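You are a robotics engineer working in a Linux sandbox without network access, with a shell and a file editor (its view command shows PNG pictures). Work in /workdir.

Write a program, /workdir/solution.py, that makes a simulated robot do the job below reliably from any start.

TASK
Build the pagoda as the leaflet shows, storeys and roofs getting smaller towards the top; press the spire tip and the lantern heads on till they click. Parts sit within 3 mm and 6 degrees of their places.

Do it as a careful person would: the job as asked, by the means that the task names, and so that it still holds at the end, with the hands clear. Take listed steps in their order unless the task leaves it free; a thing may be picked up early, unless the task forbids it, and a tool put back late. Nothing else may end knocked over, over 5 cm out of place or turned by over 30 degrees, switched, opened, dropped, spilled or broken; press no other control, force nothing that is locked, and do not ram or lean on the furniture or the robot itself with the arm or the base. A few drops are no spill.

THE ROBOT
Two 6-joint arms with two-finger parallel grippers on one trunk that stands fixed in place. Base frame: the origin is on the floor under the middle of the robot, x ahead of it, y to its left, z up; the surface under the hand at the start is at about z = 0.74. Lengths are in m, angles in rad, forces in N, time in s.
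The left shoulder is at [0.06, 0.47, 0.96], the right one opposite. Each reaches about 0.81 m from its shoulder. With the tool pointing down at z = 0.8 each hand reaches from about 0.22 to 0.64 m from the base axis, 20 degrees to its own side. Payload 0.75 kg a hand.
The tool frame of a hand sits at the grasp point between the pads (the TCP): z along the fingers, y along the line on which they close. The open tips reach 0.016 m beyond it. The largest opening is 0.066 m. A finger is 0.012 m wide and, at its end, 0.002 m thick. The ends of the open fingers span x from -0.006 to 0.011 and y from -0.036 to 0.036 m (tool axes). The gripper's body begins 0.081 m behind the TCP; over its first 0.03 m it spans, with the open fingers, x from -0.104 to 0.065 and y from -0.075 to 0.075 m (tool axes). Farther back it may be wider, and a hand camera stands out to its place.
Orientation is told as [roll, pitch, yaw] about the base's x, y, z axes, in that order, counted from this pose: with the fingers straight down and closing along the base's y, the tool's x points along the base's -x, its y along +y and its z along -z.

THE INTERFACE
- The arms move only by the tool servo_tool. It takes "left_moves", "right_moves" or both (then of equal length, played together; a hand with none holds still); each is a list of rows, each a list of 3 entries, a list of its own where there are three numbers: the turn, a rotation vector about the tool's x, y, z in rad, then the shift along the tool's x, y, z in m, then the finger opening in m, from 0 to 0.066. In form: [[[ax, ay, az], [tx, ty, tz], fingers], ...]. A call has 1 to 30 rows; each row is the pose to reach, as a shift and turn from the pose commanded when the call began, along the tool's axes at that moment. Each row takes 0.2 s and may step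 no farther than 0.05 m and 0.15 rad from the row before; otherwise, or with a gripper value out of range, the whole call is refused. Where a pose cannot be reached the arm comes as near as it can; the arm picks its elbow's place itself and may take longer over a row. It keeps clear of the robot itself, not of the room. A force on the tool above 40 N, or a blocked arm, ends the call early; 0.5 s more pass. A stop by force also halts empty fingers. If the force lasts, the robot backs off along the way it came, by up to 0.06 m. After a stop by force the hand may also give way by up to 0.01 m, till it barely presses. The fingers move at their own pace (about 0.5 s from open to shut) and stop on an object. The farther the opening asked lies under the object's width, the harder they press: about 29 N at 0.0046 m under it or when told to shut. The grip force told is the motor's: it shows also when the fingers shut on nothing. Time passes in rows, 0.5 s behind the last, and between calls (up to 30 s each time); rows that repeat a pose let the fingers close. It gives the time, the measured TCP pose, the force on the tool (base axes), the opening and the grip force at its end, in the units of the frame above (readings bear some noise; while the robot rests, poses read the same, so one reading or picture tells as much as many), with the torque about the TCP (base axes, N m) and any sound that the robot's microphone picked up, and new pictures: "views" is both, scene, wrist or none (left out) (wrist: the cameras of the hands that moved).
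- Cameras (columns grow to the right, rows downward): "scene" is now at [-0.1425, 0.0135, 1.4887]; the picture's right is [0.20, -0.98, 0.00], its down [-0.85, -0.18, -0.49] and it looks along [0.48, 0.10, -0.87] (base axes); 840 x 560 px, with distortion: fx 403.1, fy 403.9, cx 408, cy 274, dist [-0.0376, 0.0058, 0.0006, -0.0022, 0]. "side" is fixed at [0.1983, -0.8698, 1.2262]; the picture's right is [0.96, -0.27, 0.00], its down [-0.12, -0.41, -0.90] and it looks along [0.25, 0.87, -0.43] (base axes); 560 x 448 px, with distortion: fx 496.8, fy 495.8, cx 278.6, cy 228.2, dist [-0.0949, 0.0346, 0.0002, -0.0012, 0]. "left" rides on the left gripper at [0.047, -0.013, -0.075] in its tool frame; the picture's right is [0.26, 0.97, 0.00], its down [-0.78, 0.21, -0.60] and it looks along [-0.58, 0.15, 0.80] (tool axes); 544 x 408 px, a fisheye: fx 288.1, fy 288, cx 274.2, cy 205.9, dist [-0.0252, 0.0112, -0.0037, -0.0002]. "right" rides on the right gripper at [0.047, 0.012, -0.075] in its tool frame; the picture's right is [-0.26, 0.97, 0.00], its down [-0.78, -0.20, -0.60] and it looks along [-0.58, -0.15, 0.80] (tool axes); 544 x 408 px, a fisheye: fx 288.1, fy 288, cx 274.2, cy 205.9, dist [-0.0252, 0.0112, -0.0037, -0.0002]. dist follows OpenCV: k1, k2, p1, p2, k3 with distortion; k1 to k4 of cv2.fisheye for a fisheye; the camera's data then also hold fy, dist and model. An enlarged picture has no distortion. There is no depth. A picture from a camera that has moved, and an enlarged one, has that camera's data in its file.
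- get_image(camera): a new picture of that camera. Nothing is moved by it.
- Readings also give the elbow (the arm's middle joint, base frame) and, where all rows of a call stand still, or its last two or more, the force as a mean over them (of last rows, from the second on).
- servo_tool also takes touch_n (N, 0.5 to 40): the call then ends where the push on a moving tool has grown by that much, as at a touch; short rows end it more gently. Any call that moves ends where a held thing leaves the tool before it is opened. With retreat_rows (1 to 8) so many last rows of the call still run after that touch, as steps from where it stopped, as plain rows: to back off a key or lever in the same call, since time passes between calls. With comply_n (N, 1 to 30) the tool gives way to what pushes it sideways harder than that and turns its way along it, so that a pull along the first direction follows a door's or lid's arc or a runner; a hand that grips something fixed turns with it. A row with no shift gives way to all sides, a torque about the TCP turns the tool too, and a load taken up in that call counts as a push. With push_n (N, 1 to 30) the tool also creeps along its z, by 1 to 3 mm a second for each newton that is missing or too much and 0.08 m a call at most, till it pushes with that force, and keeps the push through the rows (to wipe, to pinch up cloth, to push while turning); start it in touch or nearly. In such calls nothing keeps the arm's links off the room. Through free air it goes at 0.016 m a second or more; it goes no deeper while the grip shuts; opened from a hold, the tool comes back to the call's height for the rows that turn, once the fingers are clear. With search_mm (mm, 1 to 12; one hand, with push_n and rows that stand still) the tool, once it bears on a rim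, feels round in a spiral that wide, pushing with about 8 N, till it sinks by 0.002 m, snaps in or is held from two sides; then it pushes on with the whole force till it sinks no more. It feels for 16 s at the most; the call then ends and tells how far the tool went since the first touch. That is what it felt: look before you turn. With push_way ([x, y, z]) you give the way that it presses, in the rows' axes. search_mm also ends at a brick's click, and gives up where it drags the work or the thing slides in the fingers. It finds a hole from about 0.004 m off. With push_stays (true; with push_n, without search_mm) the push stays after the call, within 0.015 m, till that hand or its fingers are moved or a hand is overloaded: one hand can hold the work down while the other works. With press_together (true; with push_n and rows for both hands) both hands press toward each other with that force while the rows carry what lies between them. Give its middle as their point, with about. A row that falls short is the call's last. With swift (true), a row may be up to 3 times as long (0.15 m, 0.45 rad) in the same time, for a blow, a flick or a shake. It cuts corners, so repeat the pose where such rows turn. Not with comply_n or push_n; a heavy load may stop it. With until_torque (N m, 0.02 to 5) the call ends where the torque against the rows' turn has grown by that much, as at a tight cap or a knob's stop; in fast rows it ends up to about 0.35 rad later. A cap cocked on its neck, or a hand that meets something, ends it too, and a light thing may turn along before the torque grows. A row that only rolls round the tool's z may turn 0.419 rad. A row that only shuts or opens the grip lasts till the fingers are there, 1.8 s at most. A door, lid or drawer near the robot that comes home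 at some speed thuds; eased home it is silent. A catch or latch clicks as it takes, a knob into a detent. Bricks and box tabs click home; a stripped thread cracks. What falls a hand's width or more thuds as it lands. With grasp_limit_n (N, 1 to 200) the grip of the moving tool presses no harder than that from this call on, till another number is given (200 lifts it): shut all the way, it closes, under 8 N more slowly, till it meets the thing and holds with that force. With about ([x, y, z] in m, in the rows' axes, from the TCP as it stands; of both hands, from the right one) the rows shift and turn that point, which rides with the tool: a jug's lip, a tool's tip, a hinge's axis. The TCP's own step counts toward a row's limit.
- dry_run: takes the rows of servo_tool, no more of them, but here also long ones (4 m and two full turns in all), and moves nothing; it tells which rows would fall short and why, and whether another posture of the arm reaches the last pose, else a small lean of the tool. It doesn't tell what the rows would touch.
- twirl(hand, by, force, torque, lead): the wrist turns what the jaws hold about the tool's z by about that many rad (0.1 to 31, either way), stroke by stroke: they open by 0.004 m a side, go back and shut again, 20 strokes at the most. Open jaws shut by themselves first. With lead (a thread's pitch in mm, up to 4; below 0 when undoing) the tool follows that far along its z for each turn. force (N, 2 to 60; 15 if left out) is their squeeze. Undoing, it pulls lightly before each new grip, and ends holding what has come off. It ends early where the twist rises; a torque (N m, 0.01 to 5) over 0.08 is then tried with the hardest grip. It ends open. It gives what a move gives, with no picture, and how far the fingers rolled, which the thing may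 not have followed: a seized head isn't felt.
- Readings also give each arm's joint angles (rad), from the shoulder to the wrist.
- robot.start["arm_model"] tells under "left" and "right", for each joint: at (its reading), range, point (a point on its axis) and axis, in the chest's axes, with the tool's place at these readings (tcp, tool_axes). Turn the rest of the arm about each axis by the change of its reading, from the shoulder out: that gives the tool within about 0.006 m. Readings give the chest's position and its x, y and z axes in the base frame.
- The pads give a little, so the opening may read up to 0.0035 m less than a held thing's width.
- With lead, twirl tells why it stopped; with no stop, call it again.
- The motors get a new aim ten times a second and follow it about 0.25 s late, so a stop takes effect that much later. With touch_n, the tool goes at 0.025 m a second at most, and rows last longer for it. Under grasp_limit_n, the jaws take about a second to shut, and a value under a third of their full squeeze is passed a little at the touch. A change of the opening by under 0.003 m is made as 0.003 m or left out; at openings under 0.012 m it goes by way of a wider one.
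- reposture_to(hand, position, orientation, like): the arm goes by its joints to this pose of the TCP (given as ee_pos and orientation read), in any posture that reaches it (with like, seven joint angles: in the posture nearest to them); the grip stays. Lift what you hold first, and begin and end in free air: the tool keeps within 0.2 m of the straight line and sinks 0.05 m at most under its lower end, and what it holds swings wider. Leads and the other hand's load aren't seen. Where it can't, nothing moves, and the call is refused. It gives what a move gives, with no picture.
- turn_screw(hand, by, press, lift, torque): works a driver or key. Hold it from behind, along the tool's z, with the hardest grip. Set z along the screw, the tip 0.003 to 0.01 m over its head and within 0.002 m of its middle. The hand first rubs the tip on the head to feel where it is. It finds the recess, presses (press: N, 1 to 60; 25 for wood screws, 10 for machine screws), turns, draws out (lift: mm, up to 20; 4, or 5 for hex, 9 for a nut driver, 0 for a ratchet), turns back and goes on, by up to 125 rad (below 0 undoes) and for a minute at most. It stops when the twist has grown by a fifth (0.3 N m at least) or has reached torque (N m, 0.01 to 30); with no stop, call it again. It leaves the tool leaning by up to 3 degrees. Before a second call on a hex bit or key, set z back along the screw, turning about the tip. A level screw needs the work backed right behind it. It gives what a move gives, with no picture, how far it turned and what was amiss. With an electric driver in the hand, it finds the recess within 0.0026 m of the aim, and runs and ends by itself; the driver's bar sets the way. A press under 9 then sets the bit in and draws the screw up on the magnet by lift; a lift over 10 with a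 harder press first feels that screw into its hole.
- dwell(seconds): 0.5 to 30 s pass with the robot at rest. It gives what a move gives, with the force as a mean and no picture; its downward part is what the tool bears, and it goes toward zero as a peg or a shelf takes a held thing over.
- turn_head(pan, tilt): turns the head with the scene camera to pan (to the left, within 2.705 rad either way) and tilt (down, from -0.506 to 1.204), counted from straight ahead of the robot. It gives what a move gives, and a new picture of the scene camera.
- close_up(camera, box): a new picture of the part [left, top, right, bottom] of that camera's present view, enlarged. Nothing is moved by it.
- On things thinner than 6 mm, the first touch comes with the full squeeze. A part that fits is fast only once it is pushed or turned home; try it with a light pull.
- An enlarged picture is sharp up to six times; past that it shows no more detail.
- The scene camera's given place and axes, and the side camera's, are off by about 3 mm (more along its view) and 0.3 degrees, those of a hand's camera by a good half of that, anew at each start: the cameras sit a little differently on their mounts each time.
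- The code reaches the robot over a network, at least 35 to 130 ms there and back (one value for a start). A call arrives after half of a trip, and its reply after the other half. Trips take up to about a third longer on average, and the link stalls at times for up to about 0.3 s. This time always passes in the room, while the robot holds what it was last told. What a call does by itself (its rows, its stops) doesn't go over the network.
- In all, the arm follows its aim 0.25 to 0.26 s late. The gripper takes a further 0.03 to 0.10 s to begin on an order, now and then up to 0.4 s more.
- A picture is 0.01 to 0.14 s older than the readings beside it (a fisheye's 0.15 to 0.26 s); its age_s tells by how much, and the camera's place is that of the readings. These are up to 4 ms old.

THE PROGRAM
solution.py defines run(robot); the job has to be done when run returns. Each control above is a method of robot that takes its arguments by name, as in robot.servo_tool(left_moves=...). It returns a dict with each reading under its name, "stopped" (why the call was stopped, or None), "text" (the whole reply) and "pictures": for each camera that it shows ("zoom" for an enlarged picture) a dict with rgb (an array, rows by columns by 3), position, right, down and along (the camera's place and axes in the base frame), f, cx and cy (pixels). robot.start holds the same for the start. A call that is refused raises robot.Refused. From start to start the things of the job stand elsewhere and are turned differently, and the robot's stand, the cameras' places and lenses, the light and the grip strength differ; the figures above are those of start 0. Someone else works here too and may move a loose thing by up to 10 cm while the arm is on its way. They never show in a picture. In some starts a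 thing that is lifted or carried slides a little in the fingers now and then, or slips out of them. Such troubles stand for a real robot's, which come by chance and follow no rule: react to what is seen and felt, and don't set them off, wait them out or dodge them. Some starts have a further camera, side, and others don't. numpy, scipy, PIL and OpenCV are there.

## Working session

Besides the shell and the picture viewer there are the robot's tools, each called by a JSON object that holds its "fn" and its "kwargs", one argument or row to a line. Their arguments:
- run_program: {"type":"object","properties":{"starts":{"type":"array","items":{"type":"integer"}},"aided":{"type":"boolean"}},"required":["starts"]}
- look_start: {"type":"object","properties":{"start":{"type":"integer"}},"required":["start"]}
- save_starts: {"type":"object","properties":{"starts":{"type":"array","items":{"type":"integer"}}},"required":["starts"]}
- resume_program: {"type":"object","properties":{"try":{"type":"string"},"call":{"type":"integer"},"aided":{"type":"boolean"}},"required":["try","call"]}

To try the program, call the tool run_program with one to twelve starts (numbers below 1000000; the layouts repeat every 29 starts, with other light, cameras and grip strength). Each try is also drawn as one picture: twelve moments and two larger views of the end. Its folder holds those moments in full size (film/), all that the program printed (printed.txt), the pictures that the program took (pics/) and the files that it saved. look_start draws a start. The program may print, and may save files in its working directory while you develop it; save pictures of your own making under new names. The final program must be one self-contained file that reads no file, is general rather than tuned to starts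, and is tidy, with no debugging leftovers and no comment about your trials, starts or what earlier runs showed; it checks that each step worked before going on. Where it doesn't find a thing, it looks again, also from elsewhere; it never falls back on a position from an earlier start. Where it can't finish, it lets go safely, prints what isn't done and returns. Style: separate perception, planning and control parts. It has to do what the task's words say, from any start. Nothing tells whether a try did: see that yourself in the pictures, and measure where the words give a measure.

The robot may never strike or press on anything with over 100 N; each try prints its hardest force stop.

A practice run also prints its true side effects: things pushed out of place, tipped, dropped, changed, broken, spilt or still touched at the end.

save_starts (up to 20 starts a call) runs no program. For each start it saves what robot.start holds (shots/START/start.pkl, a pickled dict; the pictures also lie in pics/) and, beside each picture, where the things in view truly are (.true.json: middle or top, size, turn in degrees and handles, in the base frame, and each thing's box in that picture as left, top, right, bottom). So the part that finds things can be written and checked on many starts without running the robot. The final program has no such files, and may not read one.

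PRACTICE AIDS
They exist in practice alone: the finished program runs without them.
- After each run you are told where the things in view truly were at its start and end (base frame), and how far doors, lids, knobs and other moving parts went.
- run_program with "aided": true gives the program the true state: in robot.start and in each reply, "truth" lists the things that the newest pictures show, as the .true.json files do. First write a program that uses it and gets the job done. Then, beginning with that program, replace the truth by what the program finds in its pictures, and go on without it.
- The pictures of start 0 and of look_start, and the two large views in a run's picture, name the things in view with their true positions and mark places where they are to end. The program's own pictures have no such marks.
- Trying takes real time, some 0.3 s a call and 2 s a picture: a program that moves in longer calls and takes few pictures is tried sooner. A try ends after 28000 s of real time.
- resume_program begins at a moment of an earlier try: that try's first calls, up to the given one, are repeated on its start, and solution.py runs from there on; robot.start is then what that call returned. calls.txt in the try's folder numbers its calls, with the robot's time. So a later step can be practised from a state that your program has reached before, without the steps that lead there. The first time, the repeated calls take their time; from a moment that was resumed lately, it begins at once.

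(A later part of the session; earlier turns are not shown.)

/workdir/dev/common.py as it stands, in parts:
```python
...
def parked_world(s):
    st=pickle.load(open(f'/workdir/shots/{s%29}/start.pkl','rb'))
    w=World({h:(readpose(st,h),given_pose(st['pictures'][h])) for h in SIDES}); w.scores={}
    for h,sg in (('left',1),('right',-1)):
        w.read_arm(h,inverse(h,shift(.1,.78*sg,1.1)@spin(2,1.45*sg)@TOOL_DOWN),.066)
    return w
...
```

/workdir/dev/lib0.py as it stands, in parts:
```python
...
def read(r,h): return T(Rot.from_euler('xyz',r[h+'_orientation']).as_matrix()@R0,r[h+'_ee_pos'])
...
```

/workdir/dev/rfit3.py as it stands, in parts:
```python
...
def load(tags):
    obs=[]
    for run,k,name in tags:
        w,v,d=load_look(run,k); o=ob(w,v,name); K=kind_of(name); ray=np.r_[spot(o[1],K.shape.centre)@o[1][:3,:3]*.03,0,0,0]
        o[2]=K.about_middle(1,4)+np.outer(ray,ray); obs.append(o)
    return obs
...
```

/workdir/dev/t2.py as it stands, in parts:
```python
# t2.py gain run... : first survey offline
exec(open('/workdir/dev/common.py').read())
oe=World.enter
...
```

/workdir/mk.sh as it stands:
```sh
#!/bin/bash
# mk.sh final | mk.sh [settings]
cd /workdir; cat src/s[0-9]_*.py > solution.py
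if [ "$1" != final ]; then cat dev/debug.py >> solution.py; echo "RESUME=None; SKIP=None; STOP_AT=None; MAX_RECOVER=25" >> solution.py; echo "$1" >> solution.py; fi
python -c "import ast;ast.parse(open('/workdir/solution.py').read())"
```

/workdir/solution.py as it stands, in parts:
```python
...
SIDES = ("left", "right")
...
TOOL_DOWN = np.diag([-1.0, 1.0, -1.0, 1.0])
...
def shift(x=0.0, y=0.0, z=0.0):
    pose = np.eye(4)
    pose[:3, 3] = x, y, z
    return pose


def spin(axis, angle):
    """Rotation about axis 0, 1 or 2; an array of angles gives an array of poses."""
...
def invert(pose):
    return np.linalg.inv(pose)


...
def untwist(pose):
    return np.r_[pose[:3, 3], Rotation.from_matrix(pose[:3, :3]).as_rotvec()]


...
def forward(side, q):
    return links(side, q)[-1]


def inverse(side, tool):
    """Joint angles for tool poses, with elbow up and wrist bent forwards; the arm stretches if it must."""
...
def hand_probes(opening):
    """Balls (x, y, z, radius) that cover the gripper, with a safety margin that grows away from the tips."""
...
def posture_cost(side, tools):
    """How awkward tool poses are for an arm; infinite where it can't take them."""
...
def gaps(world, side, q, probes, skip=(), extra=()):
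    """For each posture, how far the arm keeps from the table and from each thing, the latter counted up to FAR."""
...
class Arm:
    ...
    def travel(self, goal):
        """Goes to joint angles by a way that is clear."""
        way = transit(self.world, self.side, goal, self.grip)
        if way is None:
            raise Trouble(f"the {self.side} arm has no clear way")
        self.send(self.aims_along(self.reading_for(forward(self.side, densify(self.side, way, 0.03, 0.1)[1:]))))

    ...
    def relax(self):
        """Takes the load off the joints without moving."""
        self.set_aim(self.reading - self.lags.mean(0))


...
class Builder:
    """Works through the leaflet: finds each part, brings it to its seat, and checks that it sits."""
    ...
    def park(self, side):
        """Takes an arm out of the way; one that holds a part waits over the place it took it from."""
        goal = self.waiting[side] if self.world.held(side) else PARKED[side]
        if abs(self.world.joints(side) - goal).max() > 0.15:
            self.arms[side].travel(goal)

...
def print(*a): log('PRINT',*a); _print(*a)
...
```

{"fn": "run_program", "kwargs": {
  "starts": [145,150,155,160,164,168,172]
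}}

```text
start 145: the program ran to its end; ended at 2089 s after 968 calls; force stops 0; side effects: none; picture: runs/038_start145/film.png
truly, at the start (base frame, m): pagoda base middle [0.401, 0.021, 0.76], turned 69.0 degrees; stone stairs middle [0.33, -0.15, 0.761], turned -90.0 degrees; first storey middle [0.55, -0.32, 0.758], turned -90.0 degrees; first roof middle [0.581, 0.22, 0.762], turned 17.0 degrees; second storey middle [0.475, -0.15, 0.758], turned -90.0 degrees; second roof middle [0.418, 0.208, 0.762], turned -90.0 degrees; third storey middle [0.597, -0.413, 0.752], turned -47.0 degrees; third roof middle [0.595, 0.362, 0.762], turned -2.0 degrees; fourth storey middle [0.543, -0.207, 0.758], turned -92.0 degrees; fourth roof middle [0.331, 0.44, 0.757], turned -36.0 degrees; fifth storey middle [0.695, -0.262, 0.752], turned -74.0 degrees; fifth roof middle [0.452, 0.385, 0.765], turned -65.0 degrees; spire middle [0.475, -0.325, 0.777], turned -90.0 degrees; spire ring middle [0.302, -0.193, 0.752], turned 103.0 degrees; spire ring middle [0.461, -0.403, 0.746], turned -48.0 degrees; spire ring middle [0.425, -0.257, 0.752], turned 98.0 degrees
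truly, at the end (base frame, m): pagoda base middle [0.401, 0.022, 0.76], turned 69.0 degrees; stone stairs middle [0.43, 0.011, 0.761], turned 69.0 degrees; first storey middle [0.378, 0.031, 0.784], turned 69.0 degrees; first roof middle [0.378, 0.031, 0.804], turned -21.0 degrees; second storey middle [0.378, 0.031, 0.821], turned -111.0 degrees; second roof middle [0.378, 0.031, 0.842], turned 159.0 degrees; third storey middle [0.378, 0.031, 0.859], turned 69.0 degrees; third roof middle [0.379, 0.031, 0.879], turned -111.0 degrees; fourth storey middle [0.379, 0.031, 0.896], turned -21.0 degrees; fourth roof middle [0.379, 0.031, 0.917], turned 69.0 degrees; fifth storey middle [0.379, 0.03, 0.934], turned -21.0 degrees; fifth roof middle [0.599, 0.184, 0.768], turned -78.0 degrees; spire middle [0.475, -0.325, 0.777], turned -90.0 degrees; spire ring middle [0.302, -0.193, 0.752], turned 103.0 degrees; spire ring middle [0.461, -0.403, 0.746], turned -48.0 degrees; spire ring middle [0.425, -0.257, 0.752], turned 98.0 degrees
Trouble: injected drop.
Trouble: the right arm was stopped: out of reach.
Trouble: the right arm was stopped: out of reach.
Trouble: the right arm was stopped: out of reach.
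Trouble: the right arm was stopped: out of reach.
Trouble: the right arm was stopped: out of reach.
Trouble: the right arm was stopped: out of reach.
Trouble: the left arm was stopped: out of reach.
Trouble: the left arm was stopped: out of reach.
Trouble: injected drop.
Trouble: injected drop.
Trouble: the roof 3 isn't as it was.
Trouble: injected drop.
Trouble: the roof 5 isn't as it was.
Trouble: the roof 5 isn't as it was.
Trouble: the roof 5 isn't as it was.
Trouble: the roof 5 isn't as it was.
Trouble: the roof 5 isn't as it was.
Trouble: the roof 5 isn't as it was.
Trouble: the roof 5 isn't as it was.
Trouble: the roof 5 isn't as it was.
Not done: post 2, head 2, roof 5, spire, ring 1, ring 2, ring 3, tip.
calls 968 looks 169 real 2926s cpu 665s

start 150: the program ran to its end; ended at 1670 s after 814 calls; force stops 0; side effects: none; picture: runs/038_start150/film.png
truly, at the start (base frame, m): pagoda base middle [0.454, 0.11, 0.76], turned -92.0 degrees; stone stairs middle [0.453, -0.306, 0.755], turned -25.0 degrees; first storey middle [0.55, -0.22, 0.758], turned -90.0 degrees; first roof middle [0.557, 0.312, 0.762], turned -90.0 degrees; second storey middle [0.411, -0.045, 0.758], turned 114.0 degrees; second roof middle [0.393, 0.305, 0.762], turned -28.0 degrees; third storey middle [0.475, -0.135, 0.758], turned -90.0 degrees; third roof middle [0.567, 0.458, 0.762], turned -90.0 degrees; fourth storey middle [0.556, -0.067, 0.758], turned 129.0 degrees; fourth roof middle [0.343, 0.458, 0.762], turned -90.0 degrees; fifth storey middle [0.692, -0.192, 0.752], turned 69.0 degrees; fifth roof middle [0.453, 0.458, 0.765], turned -90.0 degrees; spire middle [0.475, -0.225, 0.777], turned -90.0 degrees; spire ring middle [0.333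, -0.057, 0.752], turned -113.0 degrees; spire ring middle [0.277, -0.309, 0.746], turned -133.0 degrees; spire ring middle [0.398, -0.285, 0.746], turned -88.0 degrees
truly, at the end (base frame, m): pagoda base middle [0.454, 0.11, 0.76], turned -92.0 degrees; stone stairs middle [0.423, 0.111, 0.761], turned -92.0 degrees; first storey middle [0.479, 0.11, 0.784], turned -2.0 degrees; first roof middle [0.479, 0.11, 0.804], turned 88.0 degrees; second storey middle [0.686, -0.085, 0.752], turned -28.0 degrees; second roof middle [0.393, 0.305, 0.762], turned -28.0 degrees; third storey middle [0.478, -0.137, 0.758], turned -91.0 degrees; third roof middle [0.567, 0.458, 0.762], turned -90.0 degrees; fourth storey middle [0.559, -0.069, 0.758], turned 129.0 degrees; fourth roof middle [0.343, 0.459, 0.762], turned -95.0 degrees; fifth storey middle [0.692, -0.192, 0.752], turned 69.0 degrees; fifth roof middle [0.453, 0.458, 0.765], turned -90.0 degrees; spire middle [0.477, -0.227, 0.777], turned -91.0 degrees; spire ring middle [0.336, -0.057, 0.752], turned -114.0 degrees; spire ring middle [0.277, -0.309, 0.746], turned -133.0 degrees; spire ring middle [0.398, -0.285, 0.746], turned -88.0 degrees
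Trouble: the stairs isn't as it was.
Trouble: injected drop.
Trouble: injected drop.
Trouble: injected drop.
Trouble: the head 1 isn't as it was.
Trouble: the head 1 isn't as it was.
Trouble: the head 1 isn't as it was.
Trouble: injected drop.
Trouble: injected drop.
Not done: storey 2, roof 2, storey 3, roof 3, storey 4, roof 4, storey 5, roof 5, spire, ring 1, ring 2, ring 3, tip.
calls 814 looks 142 real 2743s cpu 684s

start 155: the program ran to its end; ended at 3962 s after 1054 calls; force stops 0; side effects: none; picture: runs/038_start155/film.png
truly, at the start (base frame, m): pagoda base middle [0.373, 0.177, 0.76], turned -105.0 degrees; stone stairs middle [0.28, 0.0, 0.761], turned -90.0 degrees; first storey middle [0.642, -0.12, 0.752], turned 180.0 degrees; first roof middle [0.506, 0.369, 0.762], turned -94.0 degrees; second storey middle [0.425, 0.0, 0.758], turned -90.0 degrees; second roof middle [0.367, 0.376, 0.762], turned -94.0 degrees; third storey middle [0.473, -0.256, 0.752], turned 73.0 degrees; third roof middle [0.556, 0.514, 0.762], turned -90.0 degrees; fourth storey middle [0.5, -0.025, 0.758], turned -99.0 degrees; fourth roof middle [0.315, 0.501, 0.762], turned -34.0 degrees; fifth storey middle [0.52, -0.104, 0.758], turned -12.0 degrees; fifth roof middle [0.44, 0.541, 0.765], turned 122.0 degrees; spire middle [0.425, -0.175, 0.777], turned -90.0 degrees; spire ring middle [0.359, -0.023, 0.752], turned 153.0 degrees; spire ring middle [0.263, -0.178, 0.752], turned 108.0 degrees; spire ring middle [0.313, -0.117, 0.752], turned 165.0 degrees
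truly, at the end (base frame, m): pagoda base middle [0.373, 0.177, 0.76], turned -105.0 degrees; stone stairs middle [0.246, 0.008, 0.758], turned -90.0 degrees; first storey middle [0.397, 0.171, 0.784], turned -105.0 degrees; first roof middle [0.398, 0.171, 0.804], turned -105.0 degrees; second storey middle [0.397, 0.171, 0.821], turned -105.0 degrees; second roof middle [0.397, 0.171, 0.839], turned 165.0 degrees; third storey middle [0.397, 0.171, 0.859], turned -105.0 degrees; third roof middle [0.397, 0.171, 0.879], turned 166.0 degrees; fourth storey middle [0.397, 0.171, 0.896], turned -15.0 degrees; fourth roof middle [0.315, 0.501, 0.762], turned -34.0 degrees; fifth storey middle [0.403, -0.306, 0.752], turned -150.0 degrees; fifth roof middle [0.44, 0.541, 0.765], turned 122.0 degrees; spire middle [0.425, -0.175, 0.777], turned -90.0 degrees; spire ring middle [0.359, -0.023, 0.752], turned 153.0 degrees; spire ring middle [0.263, -0.178, 0.752], turned 108.0 degrees; spire ring middle [0.313, -0.117, 0.752], turned 165.0 degrees
Trouble: injected drop.
Trouble: the stairs isn't as it was.
Trouble: injected drop.
Trouble: the post 1 isn't as it was.
Trouble: the fingers didn't close on the post 1.
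Trouble: the fingers didn't close on the post 1.
Trouble: the post 1 isn't as it was.
Trouble: the post 1 isn't as it was.
Trouble: the post 1 isn't as it was.
Trouble: the post 1 isn't as it was.
Trouble: the post 1 isn't as it was.
Trouble: injected drop.
Trouble: the post 2 isn't as it was.
Trouble: the post 2 isn't as it was.
Trouble: the post 2 isn't as it was.
Trouble: the post 2 isn't as it was.
Trouble: the post 2 isn't as it was.
Trouble: the post 2 isn't as it was.
Trouble: the post 2 isn't as it was.
Trouble: the post 2 isn't as it was.
Trouble: injected drop.
Trouble: injected drop.
Trouble: the storey 3 isn't as it was.
Trouble: injected drop.
Trouble: the storey 4 can't be found.
Trouble: the storey 4 can't be found.
Trouble: the storey 4 can't be found.
Not done: stairs, post 1, post 2, head 1, head 2, storey 4, roof 4, storey 5, roof 5, spire, ring 1, ring 2, ring 3, tip.
calls 1054 looks 192 real 8251s cpu 3660s

start 160: the program ran to its end; ended at 2132 s after 1298 calls; force stops 0; side effects: none; picture: runs/038_start160/film.png
truly, at the start (base frame, m): pagoda base middle [0.448, 0.328, 0.76], turned -86.0 degrees; stone stairs middle [0.338, 0.155, 0.761], turned -91.0 degrees; first storey middle [0.555, -0.018, 0.758], turned -91.0 degrees; first roof middle [0.559, 0.52, 0.762], turned -88.0 degrees; second storey middle [0.476, 0.132, 0.758], turned 59.0 degrees; second roof middle [0.369, 0.541, 0.762], turned 1.0 degrees; third storey middle [0.294, -0.112, 0.752], turned -103.0 degrees; third roof middle [0.691, 0.653, 0.756], turned -88.0 degrees; fourth storey middle [0.569, 0.135, 0.758], turned -114.0 degrees; fourth roof middle [0.34, 0.66, 0.762], turned -88.0 degrees; fifth storey middle [0.581, 0.074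, 0.758], turned -179.0 degrees; fifth roof middle [0.443, 0.747, 0.759], turned 96.0 degrees; spire middle [0.48, -0.022, 0.777], turned -91.0 degrees; spire ring middle [0.408, 0.154, 0.752], turned -91.0 degrees; spire ring middle [0.375, 0.097, 0.752], turned -8.0 degrees; spire ring middle [0.506, -0.101, 0.746], turned -102.0 degrees
truly, at the end (base frame, m): pagoda base middle [0.448, 0.328, 0.76], turned -86.0 degrees; stone stairs middle [0.418, 0.326, 0.761], turned -86.0 degrees; first storey middle [0.473, 0.33, 0.784], turned -86.0 degrees; first roof middle [0.473, 0.33, 0.804], turned -176.0 degrees; second storey middle [0.473, 0.33, 0.821], turned -86.0 degrees; second roof middle [0.473, 0.33, 0.842], turned -86.0 degrees; third storey middle [0.474, 0.33, 0.859], turned 4.0 degrees; third roof middle [0.473, 0.33, 0.879], turned 4.0 degrees; fourth storey middle [0.474, 0.33, 0.896], turned -177.0 degrees; fourth roof middle [0.474, 0.33, 0.916], turned 93.0 degrees; fifth storey middle [0.474, 0.329, 0.933], turned -87.0 degrees; fifth roof middle [0.474, 0.329, 0.956], turned -177.0 degrees; spire middle [0.474, 0.329, 0.99], turned 51.0 degrees; spire ring middle [0.474, 0.329, 1.005], turned -109.0 degrees; spire ring middle [0.474, 0.329, 0.981], turned 17.0 degrees; spire ring middle [0.474, 0.329, 0.993], turned 160.0 degrees
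Trouble: injected drop.
Trouble: injected drop.
Trouble: injected drop.
Trouble: injected drop.
Trouble: injected drop.
Trouble: the roof 5 doesn't go on.
Trouble: the spire doesn't sit right.
Trouble: injected drop.
Trouble: injected drop.
The pagoda is built.
calls 1298 looks 221 real 2976s cpu 370s

start 164: the program ran to its end; ended at 2524 s after 1309 calls; force stops 0; side effects: none; picture: runs/038_start164/film.png
truly, at the start (base frame, m): pagoda base middle [0.444, 0.106, 0.76], turned -96.0 degrees; stone stairs middle [0.354, -0.04, 0.761], turned -45.0 degrees; first storey middle [0.649, -0.201, 0.752], turned -77.0 degrees; first roof middle [0.549, 0.274, 0.762], turned 179.0 degrees; second storey middle [0.475, -0.05, 0.758], turned -90.0 degrees; second roof middle [0.418, 0.308, 0.762], turned -90.0 degrees; third storey middle [0.475, -0.135, 0.758], turned -90.0 degrees; third roof middle [0.562, 0.441, 0.762], turned 91.0 degrees; fourth storey middle [0.637, -0.124, 0.752], turned -93.0 degrees; fourth roof middle [0.344, 0.438, 0.762], turned -8.0 degrees; fifth storey middle [0.563, -0.113, 0.758], turned -65.0 degrees; fifth roof middle [0.453, 0.458, 0.765], turned -90.0 degrees; spire middle [0.475, -0.225, 0.777], turned -90.0 degrees; spire ring middle [0.419, -0.066, 0.752], turned 161.0 degrees; spire ring middle [0.405, -0.131, 0.752], turned 70.0 degrees; spire ring middle [0.43, -0.223, 0.752], turned -177.0 degrees
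truly, at the end (base frame, m): pagoda base middle [0.444, 0.107, 0.76], turned -97.0 degrees; stone stairs middle [0.414, 0.11, 0.761], turned -97.0 degrees; first storey middle [0.469, 0.104, 0.784], turned 84.0 degrees; first roof middle [0.469, 0.104, 0.804], turned 174.0 degrees; second storey middle [0.469, 0.104, 0.821], turned 84.0 degrees; second roof middle [0.469, 0.104, 0.839], turned -7.0 degrees; third storey middle [0.468, 0.104, 0.859], turned 174.0 degrees; third roof middle [0.468, 0.104, 0.879], turned -96.0 degrees; fourth storey middle [0.468, 0.104, 0.896], turned 84.0 degrees; fourth roof middle [0.468, 0.104, 0.916], turned 83.0 degrees; fifth storey middle [0.468, 0.104, 0.934], turned -7.0 degrees; fifth roof middle [0.468, 0.104, 0.956], turned -7.0 degrees; spire middle [0.641, 0.035, 0.744], turned -141.0 degrees; spire ring middle [0.392, -0.112, 0.757], turned -28.0 degrees; spire ring middle [0.406, -0.131, 0.752], turned 69.0 degrees; spire ring middle [0.43, -0.223, 0.752], turned -177.0 degrees
Trouble: injected drop.
Trouble: injected drop.
Trouble: the head 1 isn't as it was.
Trouble: injected drop.
Trouble: the head 2 leans.
Trouble: injected drop.
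Trouble: injected drop.
Trouble: the left hand has met something.
Trouble: injected drop.
Trouble: injected drop.
Trouble: injected drop.
Not done: spire, ring 1, ring 2, ring 3, tip.
calls 1309 looks 214 real 3583s cpu 744s

start 168: the program ran to its end; ended at 1785 s after 1008 calls; force stops 0; side effects: none; picture: runs/038_start168/film.png
truly, at the start (base frame, m): pagoda base middle [0.384, 0.058, 0.76], turned -85.0 degrees; stone stairs middle [0.302, -0.359, 0.755], turned 179.0 degrees; first storey middle [0.558, -0.208, 0.758], turned -131.0 degrees; first roof middle [0.581, 0.281, 0.762], turned -168.0 degrees; second storey middle [0.475, -0.1, 0.758], turned -90.0 degrees; second roof middle [0.433, 0.258, 0.762], turned -158.0 degrees; third storey middle [0.332, -0.126, 0.758], turned -62.0 degrees; third roof middle [0.67, 0.403, 0.756], turned 174.0 degrees; fourth storey middle [0.653, -0.21, 0.752], turned 7.0 degrees; fourth roof middle [0.329, 0.395, 0.762], turned -83.0 degrees; fifth storey middle [0.574, -0.126, 0.758], turned -5.0 degrees; fifth roof middle [0.487, 0.426, 0.765], turned 161.0 degrees; spire middle [0.475, -0.275, 0.777], turned -90.0 degrees; spire ring middle [0.469, -0.158, 0.752], turned -40.0 degrees; spire ring middle [0.414, -0.16, 0.752], turned -42.0 degrees; spire ring middle [0.365, -0.226, 0.752], turned -144.0 degrees
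truly, at the end (base frame, m): pagoda base middle [0.384, 0.059, 0.76], turned -86.0 degrees; stone stairs middle [0.354, 0.057, 0.761], turned -86.0 degrees; first storey middle [0.409, 0.061, 0.784], turned 93.0 degrees; first roof middle [0.409, 0.061, 0.804], turned -88.0 degrees; second storey middle [0.409, 0.061, 0.821], turned -88.0 degrees; second roof middle [0.408, 0.061, 0.842], turned 93.0 degrees; third storey middle [0.408, 0.06, 0.859], turned 93.0 degrees; third roof middle [0.408, 0.06, 0.879], turned 93.0 degrees; fourth storey middle [0.409, 0.06, 0.896], turned 93.0 degrees; fourth roof middle [0.409, 0.06, 0.917], turned 93.0 degrees; fifth storey middle [0.364, -0.105, 0.758], turned 2.0 degrees; fifth roof middle [0.487, 0.426, 0.765], turned 161.0 degrees; spire middle [0.475, -0.275, 0.777], turned -90.0 degrees; spire ring middle [0.469, -0.158, 0.752], turned -40.0 degrees; spire ring middle [0.414, -0.16, 0.752], turned -42.0 degrees; spire ring middle [0.365, -0.226, 0.752], turned -144.0 degrees
Trouble: injected drop.
Trouble: injected drop.
Trouble: injected drop.
Trouble: injected drop.
Trouble: the left arm was stopped: stopped in row 10 (left hand): the held thing left the tool; the commanded pose is now the measured one.
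Trouble: injected drop.
Trouble: injected drop.
Trouble: the right arm was stopped: out of reach.
Trouble: the right arm was stopped: out of reach.
Trouble: the right arm was stopped: out of reach.
Trouble: the right arm was stopped: out of reach.
Trouble: the right arm was stopped: out of reach.
Trouble: the right arm was stopped: out of reach.
Trouble: the right arm was stopped: out of reach.
Trouble: the right arm was stopped: out of reach.
Not done: storey 5, roof 5, spire, ring 1, ring 2, ring 3, tip.
calls 1008 looks 147 real 2353s cpu 334s

start 172: the program ran to its end; ended at 2960 s after 1147 calls; force stops 0; side effects: none; picture: runs/038_start172/film.png
truly, at the start (base frame, m): pagoda base middle [0.424, 0.065, 0.76], turned -95.0 degrees; stone stairs middle [0.355, -0.14, 0.761], turned -1.0 degrees; first storey middle [0.715, -0.231, 0.752], turned 58.0 degrees; first roof middle [0.56, 0.25, 0.762], turned -92.0 degrees; second storey middle [0.475, -0.1, 0.758], turned -90.0 degrees; second roof middle [0.421, 0.251, 0.762], turned -92.0 degrees; third storey middle [0.483, -0.355, 0.752], turned -17.0 degrees; third roof middle [0.66, 0.409, 0.757], turned -155.0 degrees; fourth storey middle [0.55, -0.1, 0.758], turned -90.0 degrees; fourth roof middle [0.334, 0.442, 0.762], turned 169.0 degrees; fifth storey middle [0.545, -0.172, 0.758], turned 23.0 degrees; fifth roof middle [0.517, 0.484, 0.759], turned 177.0 degrees; spire middle [0.475, -0.275, 0.777], turned -90.0 degrees; spire ring middle [0.304, -0.356, 0.746], turned -123.0 degrees; spire ring middle [0.4, -0.155, 0.752], turned -90.0 degrees; spire ring middle [0.445, -0.292, 0.752], turned -3.0 degrees
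truly, at the end (base frame, m): pagoda base middle [0.424, 0.065, 0.76], turned -95.0 degrees; stone stairs middle [0.393, 0.068, 0.761], turned -95.0 degrees; first storey middle [0.449, 0.063, 0.784], turned 85.0 degrees; first roof middle [0.449, 0.063, 0.804], turned -95.0 degrees; second storey middle [0.449, 0.063, 0.821], turned -5.0 degrees; second roof middle [0.449, 0.063, 0.842], turned -5.0 degrees; third storey middle [0.448, 0.063, 0.859], turned 175.0 degrees; third roof middle [0.448, 0.063, 0.879], turned 175.0 degrees; fourth storey middle [0.448, 0.063, 0.896], turned 175.0 degrees; fourth roof middle [0.449, 0.063, 0.916], turned -95.0 degrees; fifth storey middle [0.449, 0.064, 0.934], turned -95.0 degrees; fifth roof middle [0.449, 0.064, 0.956], turned 85.0 degrees; spire middle [0.633, -0.215, 0.744], turned 62.0 degrees; spire ring middle [0.304, -0.356, 0.746], turned -123.0 degrees; spire ring middle [0.399, -0.155, 0.752], turned -90.0 degrees; spire ring middle [0.444, -0.292, 0.752], turned -3.0 degrees
Trouble: injected drop.
Trouble: the head 1 isn't as it was.
Trouble: the head 1 isn't as it was.
Trouble: the head 1 isn't as it was.
Trouble: the head 1 can't be found.
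Trouble: the head 1 isn't as it was.
Trouble: the head 1 isn't as it was.
Trouble: the head 1 can't be found.
Trouble: injected drop.
Trouble: the right arm was stopped: stopped in row 8 (right hand): the held thing left the tool; the commanded pose is now the measured one.
Trouble: injected drop.
Trouble: injected drop.
Trouble: injected drop.
Trouble: injected drop.
Trouble: injected drop.
Trouble: injected drop.
Trouble: the fingers didn't close on the spire.
Not done: head 1, spire, ring 1, ring 2, ring 3, tip.
calls 1147 looks 199 real 4740s cpu 1615s
```

```bash
cd /workdir; ./mk.sh final; grep -A7 "INJECT drop post 2" runs/038_start145/log.txt | cut -c1-330; grep "out of reach" runs/038_start145/log.txt | grep REPLY | tail -2 | cut -c1-330; echo;  grep -A12 "INJECT drop storey 5" runs/038_start168/log.txt | grep -v look | cut -c1-330
```

```text
[  99   345] INJECT drop post 2 [398 -111 856]
[  99   345] PRINT Trouble: injected drop.
[  99   345] RECOVER
[ 110   363]   look21 scene f1512 0.9s x1: parts tray 0.88/500/0.1/s1, base 0.85/326/0.8/s1, roof tray 0.90/181/0.3/s0, roof 5 0.88/166/1.7/s0, storey 2 0.90/144/0.5/s0, roof 2 0.94/139/2.0/s1, roof 4 0.88/139/0.6/s0, head 2 0.77/119/2.6/s0, storey 4 0.91/138/0.6/s1, roof 1 0.90/142/1.5/s1, storey 1 0.95/141/0.2/s0, ring 1 0.88/
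[ 110   391]   ENTER post 2 scene [425 -133 752] tilt 90 0.63
[ 110   392] SURVEY missing [] 19s
[ 110   404] PICK post 2 right [ 425. -133.  765.] lean0 o23 q[ 0.75  0.76  1.42  0.    0.96 -1.82]
[ 113   429]   look22 right f288 0.5s x1: parts tray 0.76/107/0.9/s1, post 2 0.45/97/1.0/s2, base 0.82/107/0.8/s1, storey 2 0.93/47/0.2/s0  
[ 217   713] REPLY None ["left hand out of reach, approached as far as the arm can: row 2 (row 2: the arm would meet the robot's body; short by 0.004 m and 0.0 rad)"]
[ 231   756] REPLY None ["left hand out of reach, approached as far as the arm can: row 19 (row 19: the arm would meet the robot's body; short by 0.017 m and 0.017 rad)"]

[ 876  2053] INJECT drop storey 5 [520 -4 1030]
[ 876  2053] PRINT Trouble: injected drop.
[ 876  2053] RECOVER
[ 888  2074]   ENTER storey 5 scene [365 -104 758] tilt 180 0.89
[ 888  2074] SURVEY missing [] 3s
[ 888  2087] PICK storey 5 right [ 356. -105.  761.] lean45 o60 q[ 1.17  0.67  1.91 -1.38  0.71 -0.82]
[ 891  2097] REPLY None ["right hand out of reach, approached as far as the arm can: row 4 (row 4: the arm would meet the robot's body; short by 0.021 m and 0.087 rad)"]
[ 891  2097] PRINT Trouble: the right arm was stopped: out of reach.
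[ 891  2097] RECOVER
[ 902  2114] SURVEY missing [] 2s
[ 902  2127] PICK storey 5 right [ 356. -105.  761.] lean45 o60 q[ 1.17  0.67  1.91 -1.38  0.71 -0.82]
```

```bash
cd /workdir && awk '/INJECT drop post 2/{f=1} f' runs/038_start145/log.txt | grep "PICK\|PUT_DOWN\|MOUNT\|REPLY" | head -24 | cut -c1-200; grep -h "would meet" runs/0[23]*/log.txt | wc -l;  grep -l "would meet" runs/0[23]*/log.txt
```

```text
[ 110   404] PICK post 2 right [ 425. -133.  765.] lean0 o23 q[ 0.75  0.76  1.42  0.    0.96 -1.82]
[ 122   452] PUT_DOWN post 2 right [ 319. -136.  764.] lean0 o23 q[ 0.91  0.58  1.8  -0.01  0.77  1.7 ]
[ 133   495] PICK post 2 right [ 308. -126.  759.] lean45 o29 q[ 1.25  0.83  1.55 -0.72  1.27 -0.7 ]
[ 135   503] REPLY None ["right hand out of reach, approached as far as the arm can: row 10 (row 10: the arm would meet the robot's body; short by 0.003 m and 0.105 rad)"]
[ 145   522] PICK post 2 right [ 308. -126.  758.] lean45 o29 q[ 1.25  0.83  1.55 -0.72  1.28 -0.7 ]
[ 148   540] REPLY None ["right hand out of reach, approached as far as the arm can: row 8 (row 8: the arm would meet the robot's body; short by 0.006 m and 0.017 rad)"]
[ 158   559] PICK post 2 right [ 308. -126.  758.] lean45 o29 q[ 1.25  0.83  1.55 -0.72  1.28 -0.7 ]
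[ 161   576] REPLY None ["right hand out of reach, approached as far as the arm can: row 9 (row 9: the arm would meet the robot's body; short by 0.031 m and 0.07 rad)"]
[ 171   594] PICK post 2 right [ 308. -126.  758.] lean45 o29 q[ 1.25  0.83  1.55 -0.72  1.28 -0.7 ]
[ 174   610] REPLY None ["right hand out of reach, approached as far as the arm can: row 8 (row 8: the arm would meet the robot's body; short by 0.003 m and 0.0 rad)"]
[ 184   628] PICK post 2 right [ 308. -126.  758.] lean45 o29 q[ 1.25  0.83  1.55 -0.72  1.28 -0.7 ]
[ 187   643] REPLY None ["right hand out of reach, approached as far as the arm can: row 8 (row 8: the arm would meet the robot's body; short by 0.004 m and 0.0 rad)"]
[ 197   659] PICK post 2 right [ 308. -126.  758.] lean45 o29 q[ 1.25  0.83  1.55 -0.72  1.28 -0.7 ]
[ 200   671] REPLY None ["right hand out of reach, approached as far as the arm can: row 8 (row 8: the arm would meet the robot's body; short by 0.004 m and 0.0 rad)"]
[ 210   686] PICK post 2 left [ 310. -128.  761.] lean30 o29 q[-1.24  1.02  1.01  0.35  0.67  2.47]
[ 214   704] PICK post 2 left [ 310. -128.  760.] lean36 o29 q[-1.26  1.    1.1   0.56  0.55  2.23]
[ 217   713] REPLY None ["left hand out of reach, approached as far as the arm can: row 2 (row 2: the arm would meet the robot's body; short by 0.004 m and 0.0 rad)"]
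[ 228   738] PICK post 2 left [ 310. -128.  760.] lean34 o29 q[-1.26  1.    1.08  0.5   0.58  2.3 ]
[ 231   756] REPLY None ["left hand out of reach, approached as far as the arm can: row 19 (row 19: the arm would meet the robot's body; short by 0.017 m and 0.017 rad)"]
[ 242   788] PICK head 1 left [335. 242. 762.] lean0 o36 q[-0.69  0.44  2.08 -0.    0.62 -0.72]
[ 255   823] PUT_DOWN head 1 left [283.  26. 762.] lean0 o36 q[-1.1   0.77  1.41 -0.01  0.96 -1.1 ]
[ 268   861] PICK head 1 right [282.  25. 763.] lean0 o36 q[ 1.15  0.91  1.12 -0.    1.11  1.15]
[ 281   885] MOUNT head 1 right [447. -59. 799.] lean0 o36 q[ 0.82  0.94  0.93 -0.    1.27  0.92]
[ 333   974] REPLY None ['heard: snap']
21
runs/023_start24/log.txt
runs/038_start145/log.txt
runs/038_start168/log.txt
```

View /workdir/runs/038_start168/film.png

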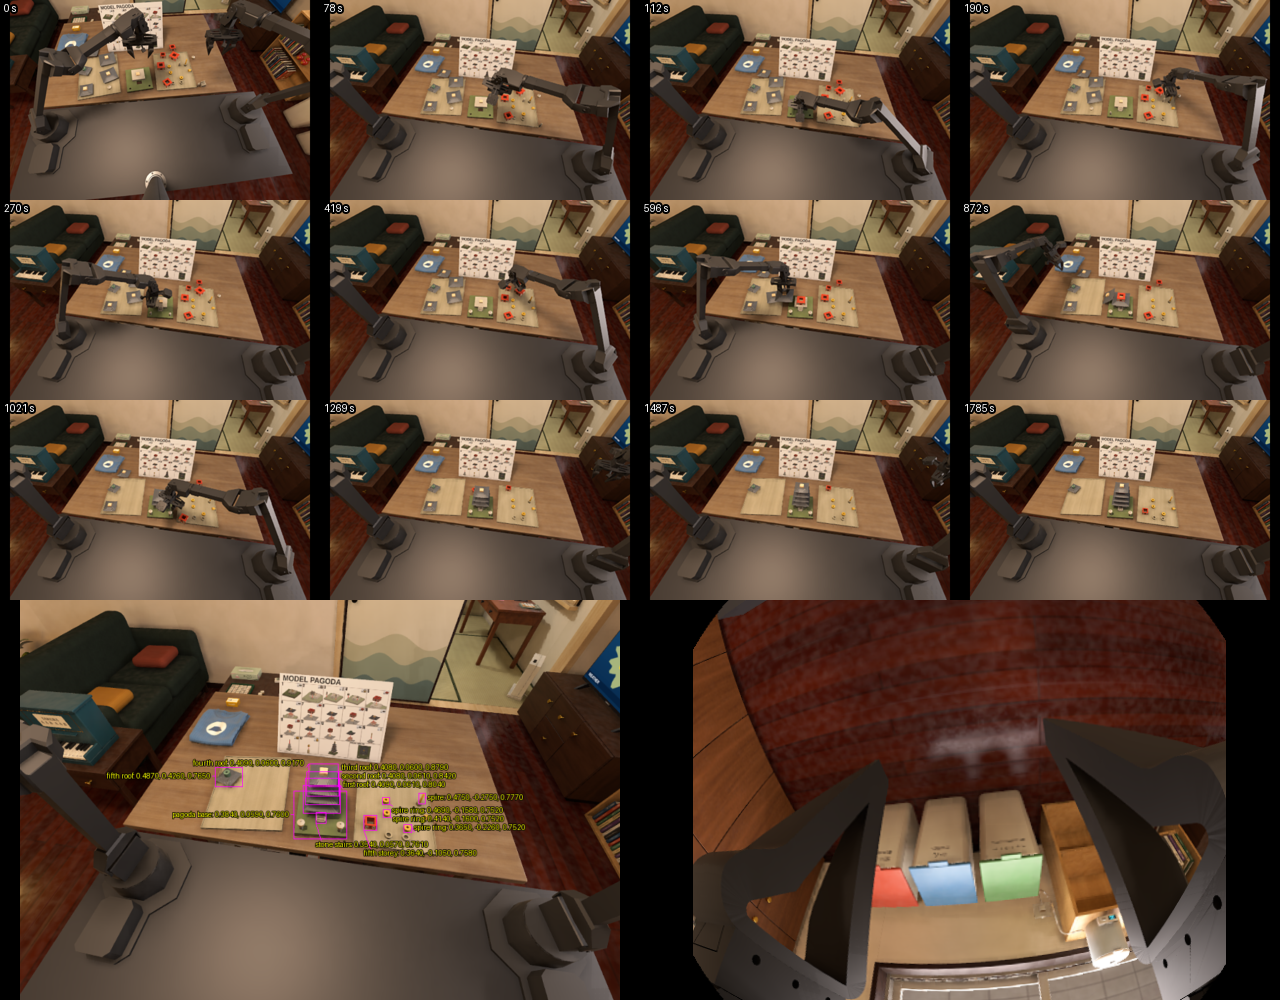

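```bash
cd /workdir && cat > dev/probe_body.py <<'E'
def run(robot):
    import pickle
    global FAR
    b=Builder(robot); w=b.world; rng=np.random.default_rng(1); out=[]
    for s in SIDES: b.arms[s].relax(); b.park(s)
    for s,sg in (('right',-1),('left',1)):
        arm=b.arms[s]; arm.grip=.04; arm.travel(inverse(s,shift(.40,.2*sg,.95)@TOOL_DOWN)); n=0
        while n<(700 if s=='right' else 300):
            T=shift(rng.uniform(.23,.40),sg*rng.uniform(-.1,.7),rng.uniform(.755,.83))@spin(2,rng.uniform(-np.pi,np.pi))@spin(1,rng.uniform(-1.5,1.5))@TOOL_DOWN
            if not posture_cost(s,T)<12: continue
            FAR=.1; g=gaps(w,s,inverse(s,T[None]),hand_probes(.04))[0,-1]; FAR=.03
            if not -.012<g<.05: continue
            st=untwist(invert(forward(s,arm.aim))@T).tolist()
            try: r=robot.dry_run(**{s+'_moves':[[st[3:],st[:3],.04]]})['text']
            except robot.Refused as e: r='REFUSED '+str(e)
            out.append((s,T,g,r)); n+=1
        b.park(s)
    pickle.dump(out,open('body.pkl','wb')); print(len(out))
E
cat src/s[0-9]_*.py dev/probe_body.py > solution.py
```

```text
(no output)
```

{"fn": "run_program", "kwargs": {
  "starts": [0],
  "aided": true
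}}

```text
start 0: the program ran to its end; ended at 113 s after 1013 calls; force stops 0; side effects: none; picture: runs/039_start0/film.png
truly, at the start (base frame, m): pagoda base middle [0.401, 0.021, 0.76], turned 69.0 degrees; stone stairs middle [0.33, -0.15, 0.761], turned -90.0 degrees; first storey middle [0.55, -0.32, 0.758], turned -90.0 degrees; first roof middle [0.581, 0.22, 0.762], turned 17.0 degrees; second storey middle [0.475, -0.15, 0.758], turned -90.0 degrees; second roof middle [0.418, 0.208, 0.762], turned -90.0 degrees; third storey middle [0.597, -0.413, 0.752], turned -47.0 degrees; third roof middle [0.595, 0.362, 0.762], turned -2.0 degrees; fourth storey middle [0.543, -0.207, 0.758], turned -92.0 degrees; fourth roof middle [0.331, 0.44, 0.757], turned -36.0 degrees; fifth storey middle [0.695, -0.262, 0.752], turned -74.0 degrees; fifth roof middle [0.452, 0.385, 0.765], turned -65.0 degrees; spire middle [0.475, -0.325, 0.777], turned -90.0 degrees; spire ring middle [0.302, -0.193, 0.752], turned 103.0 degrees; spire ring middle [0.461, -0.403, 0.746], turned -48.0 degrees; spire ring middle [0.425, -0.257, 0.752], turned 98.0 degrees
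truly, at the end (base frame, m): pagoda base middle [0.401, 0.021, 0.76], turned 69.0 degrees; stone stairs middle [0.33, -0.15, 0.761], turned -90.0 degrees; first storey middle [0.55, -0.32, 0.758], turned -90.0 degrees; first roof middle [0.581, 0.22, 0.762], turned 17.0 degrees; second storey middle [0.475, -0.15, 0.758], turned -90.0 degrees; second roof middle [0.418, 0.208, 0.762], turned -90.0 degrees; third storey middle [0.597, -0.413, 0.752], turned -47.0 degrees; third roof middle [0.595, 0.362, 0.762], turned -2.0 degrees; fourth storey middle [0.543, -0.207, 0.758], turned -92.0 degrees; fourth roof middle [0.331, 0.44, 0.757], turned -36.0 degrees; fifth storey middle [0.695, -0.262, 0.752], turned -74.0 degrees; fifth roof middle [0.452, 0.385, 0.765], turned -65.0 degrees; spire middle [0.475, -0.325, 0.777], turned -90.0 degrees; spire ring middle [0.302, -0.193, 0.752], turned 103.0 degrees; spire ring middle [0.461, -0.403, 0.746], turned -48.0 degrees; spire ring middle [0.425, -0.257, 0.752], turned 98.0 degrees
1000
```

```bash
cd /workdir && ./mk.sh final; cat > /tmp/a.py <<'E'
exec(open('/workdir/dev/common.py').read())
import re
D=pickle.load(open('runs/039_start0/body.pkl','rb'))
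for t,c in Counter(re.sub(r'-?[0-9.]+','#',d[3])[:260] for d in D).most_common(6): print(c,t)
g=np.array([d[2] for d in D]); bad=np.array(["body" in d[3] for d in D])
for a in np.arange(-.012,.05,.005): m=(g>a)&(g<a+.005); print(round(a,3),m.sum(),bad[m].mean().round(2))
E
python /tmp/a.py
```

```text
897 every row is in reach
39 right hand would fall short: row # (row #: joint # at its end (# is at the shoulder); short by # m and # rad; another posture of the arm reaches the last pose)
23 right hand would fall short: row # (row #: the arm would meet the robot's body; short by # m and # rad; no clear posture reaches the last pose from here; it does with the tool turned by [#, #, #] rad about the base axes)
18 left hand would fall short: row # (row #: joint # at its end (# is at the shoulder); short by # m and # rad; another posture of the arm reaches the last pose)
13 left hand would fall short: row # (row #: the arm would meet the robot's body; short by # m and # rad; no clear posture reaches the last pose from here; it does with the tool turned by [#, #, #] rad about the base axes)
6 left hand would fall short: row # (row #: joint # at its end (# is at the shoulder); short by # m and # rad; no clear posture reaches the last pose from here; it does with the tool turned by [#, #, #] rad about the base axes)
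-0.012 46 0.41
-0.007 45 0.29
-0.002 73 0.05
0.003 73 0.01
0.008 88 0.0
0.013 74 0.0
0.018 90 0.0
0.023 88 0.0
0.028 79 0.0
0.033 106 0.0
0.038 91 0.0
0.043 109 0.0
0.048 38 0.0
```

```bash
cd /workdir && cat > /tmp/a.py <<'E'
exec(open('/workdir/dev/common.py').read())
w=parked_world(0); FAR=.1
for s,q,o in (('right',[ 1.25,0.83,1.55,-0.72,1.27,-0.7],.029),('left',[-1.26,1.,1.1,0.56,0.55,2.23],.029),('right',[1.17,0.67,1.91,-1.38,0.71,-0.82],.06)):
    T=forward(s,np.array(q)); print([round(gaps(w,s,inverse(s,(T@shift(z=-b))[None]),hand_probes(o))[0,-1]*1e3) for b in (0,.02,.035,.05)])
D=pickle.load(open('runs/039_start0/body.pkl','rb'))
for s,T,g,r in D:
    if 'body' in r and g>-.003: print(s,T[:3,3],round(g*1e3),inverse(s,T),r[70:110])
E
python /tmp/a.py; for p in "145 roof 5" "150 storey 2" "164 spire" "172 spire"; do set -- $p; echo == $p; n=$1; shift; awk -v P="INJECT drop $*" 'index($0,P){f=1} f' runs/038_start$n/log.txt | grep "INJECT\|PICK\|PUT_DOWN\|ENTER\|SEARCH\|Trouble" | head -12 | cut -c1-130; done
```

```text
[3, -7, -15, -22]
[7, -2, -8, -14]
[10, -4, -14, -25]
right [ 0.231 -0.218  0.76 ] -2 [ 1.022  0.566  1.941 -0.079  1.079 -0.109] t's body; short by 0.008 m and 0.035 rad
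right [ 0.24  -0.463  0.813] 0 [-0.424 -0.01   2.681  0.632  0.753  0.664] t's body; short by 0.012 m and 0.052 rad
right [ 0.242 -0.129  0.764] 2 [1.046 0.464 2.028 0.121 0.567 2.394] t's body; short by 0.003 m and 0.017 rad
right [ 0.238 -0.613  0.759] -1 [-0.35   0.26   2.619 -1.027  0.444 -0.648] t's body; short by 0.011 m and 0.035 rad
left [0.236 0.503 0.812] -3 [-0.316 -0.024  2.719  0.712  0.722 -2.464] 's body; short by 0.019 m and 0.087 rad;
left [0.232 0.568 0.825] 5 [-0.151  0.08   2.674  0.909  0.895 -2.664] 's body; short by 0.008 m and 0.035 rad;
== 145 roof 5
[ 781  1991] INJECT drop roof 5 [509 193 959]
[ 781  1991] PRINT Trouble: injected drop.
[ 792  2018] SEARCH roof 5
[ 801  2127]   ENTER roof 5 left [596 189 775] tilt 41 0.64
[ 801  2130] PICK roof 5 left [593. 205. 791.] lean26 o48 q[-0.33  0.91  1.09 -0.49  0.96 -1.87]
[ 806  2149] PRINT Trouble: the roof 5 isn't as it was.
[ 816  2178] SEARCH roof 5
[ 823  2231]   ENTER roof 5 left [597 189 774] tilt 41 0.66
[ 823  2232] PICK roof 5 left [593. 204. 790.] lean26 o48 q[-0.34  0.9   1.11 -0.49  0.93 -1.87]
[ 828  2250] PRINT Trouble: the roof 5 isn't as it was.
[ 838  2296] SEARCH roof 5
[ 845  2362]   ENTER roof 5 left [595 193 779] tilt 38 0.60
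== 150 storey 2
[ 776  2683] INJECT drop storey 2 [484 94 909]
[ 776  2683] PRINT Trouble: injected drop.
[ 787  2698]   ENTER storey 2 scene [691 -89 752] tilt 0 0.93
[ 787  2698] SEARCH storey 2
[ 790  2708]   ENTER storey 2 right [691 -88 752] tilt 0 0.83
[ 790  2708] SEARCH storey 2
[ 792  2711]   ENTER storey 2 right [690 -88 752] tilt 0 0.83
[ 792  2711] SEARCH storey 2
[ 794  2714]   ENTER storey 2 right [690 -88 752] tilt 0 0.81
[ 794  2714] SEARCH storey 2
[ 796  2717]   ENTER storey 2 right [690 -88 752] tilt 0 0.82
[ 796  2717] SEARCH storey 2
== 164 spire
[1269  3406] INJECT drop spire [518 -49 1000]
[1269  3406] PRINT Trouble: injected drop.
[1280  3429]   ENTER spire scene [645 36 744] tilt 90 0.81
[1280  3430] SEARCH spire
[1284  3454]   ENTER spire right [645 36 744] tilt 90 0.83
[1284  3454] SEARCH spire
[1286  3470]   ENTER spire right [645 36 744] tilt 90 0.84
[1286  3470] SEARCH spire
[1288  3486]   ENTER spire right [645 36 744] tilt 91 0.85
[1288  3488] SEARCH spire
[1290  3504]   ENTER spire right [645 36 744] tilt 90 0.83
[1290  3504] SEARCH spire
== 172 spire
[1081  4530] INJECT drop spire [485 10 1036]
[1081  4530] PRINT Trouble: injected drop.
[1093  4547]   ENTER spire scene [599 -211 771] tilt 3 0.46
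[1093  4548] PICK spire right [ 588. -206.  783.] lean45 o32 q[ 0.68  0.9   1.29 -1.01  0.86 -1.28]
[1097  4562]   ENTER spire right [612 -212 768] tilt 14 0.72
[1097  4564] PICK spire right [ 604. -208.  782.] lean36 o32 q[ 0.62  0.93  1.15 -0.73  0.87 -1.35]
[1112  4582] PRINT Trouble: the fingers didn't close on the spire.
[1122  4603]   ENTER spire scene [631 -218 744] tilt 91 0.97
[1122  4608] SEARCH spire
[1125  4629]   ENTER spire right [632 -216 744] tilt 90 0.84
[1125  4632] SEARCH spire
[1127  4644]   ENTER spire right [632 -216 744] tilt 90 0.83
```

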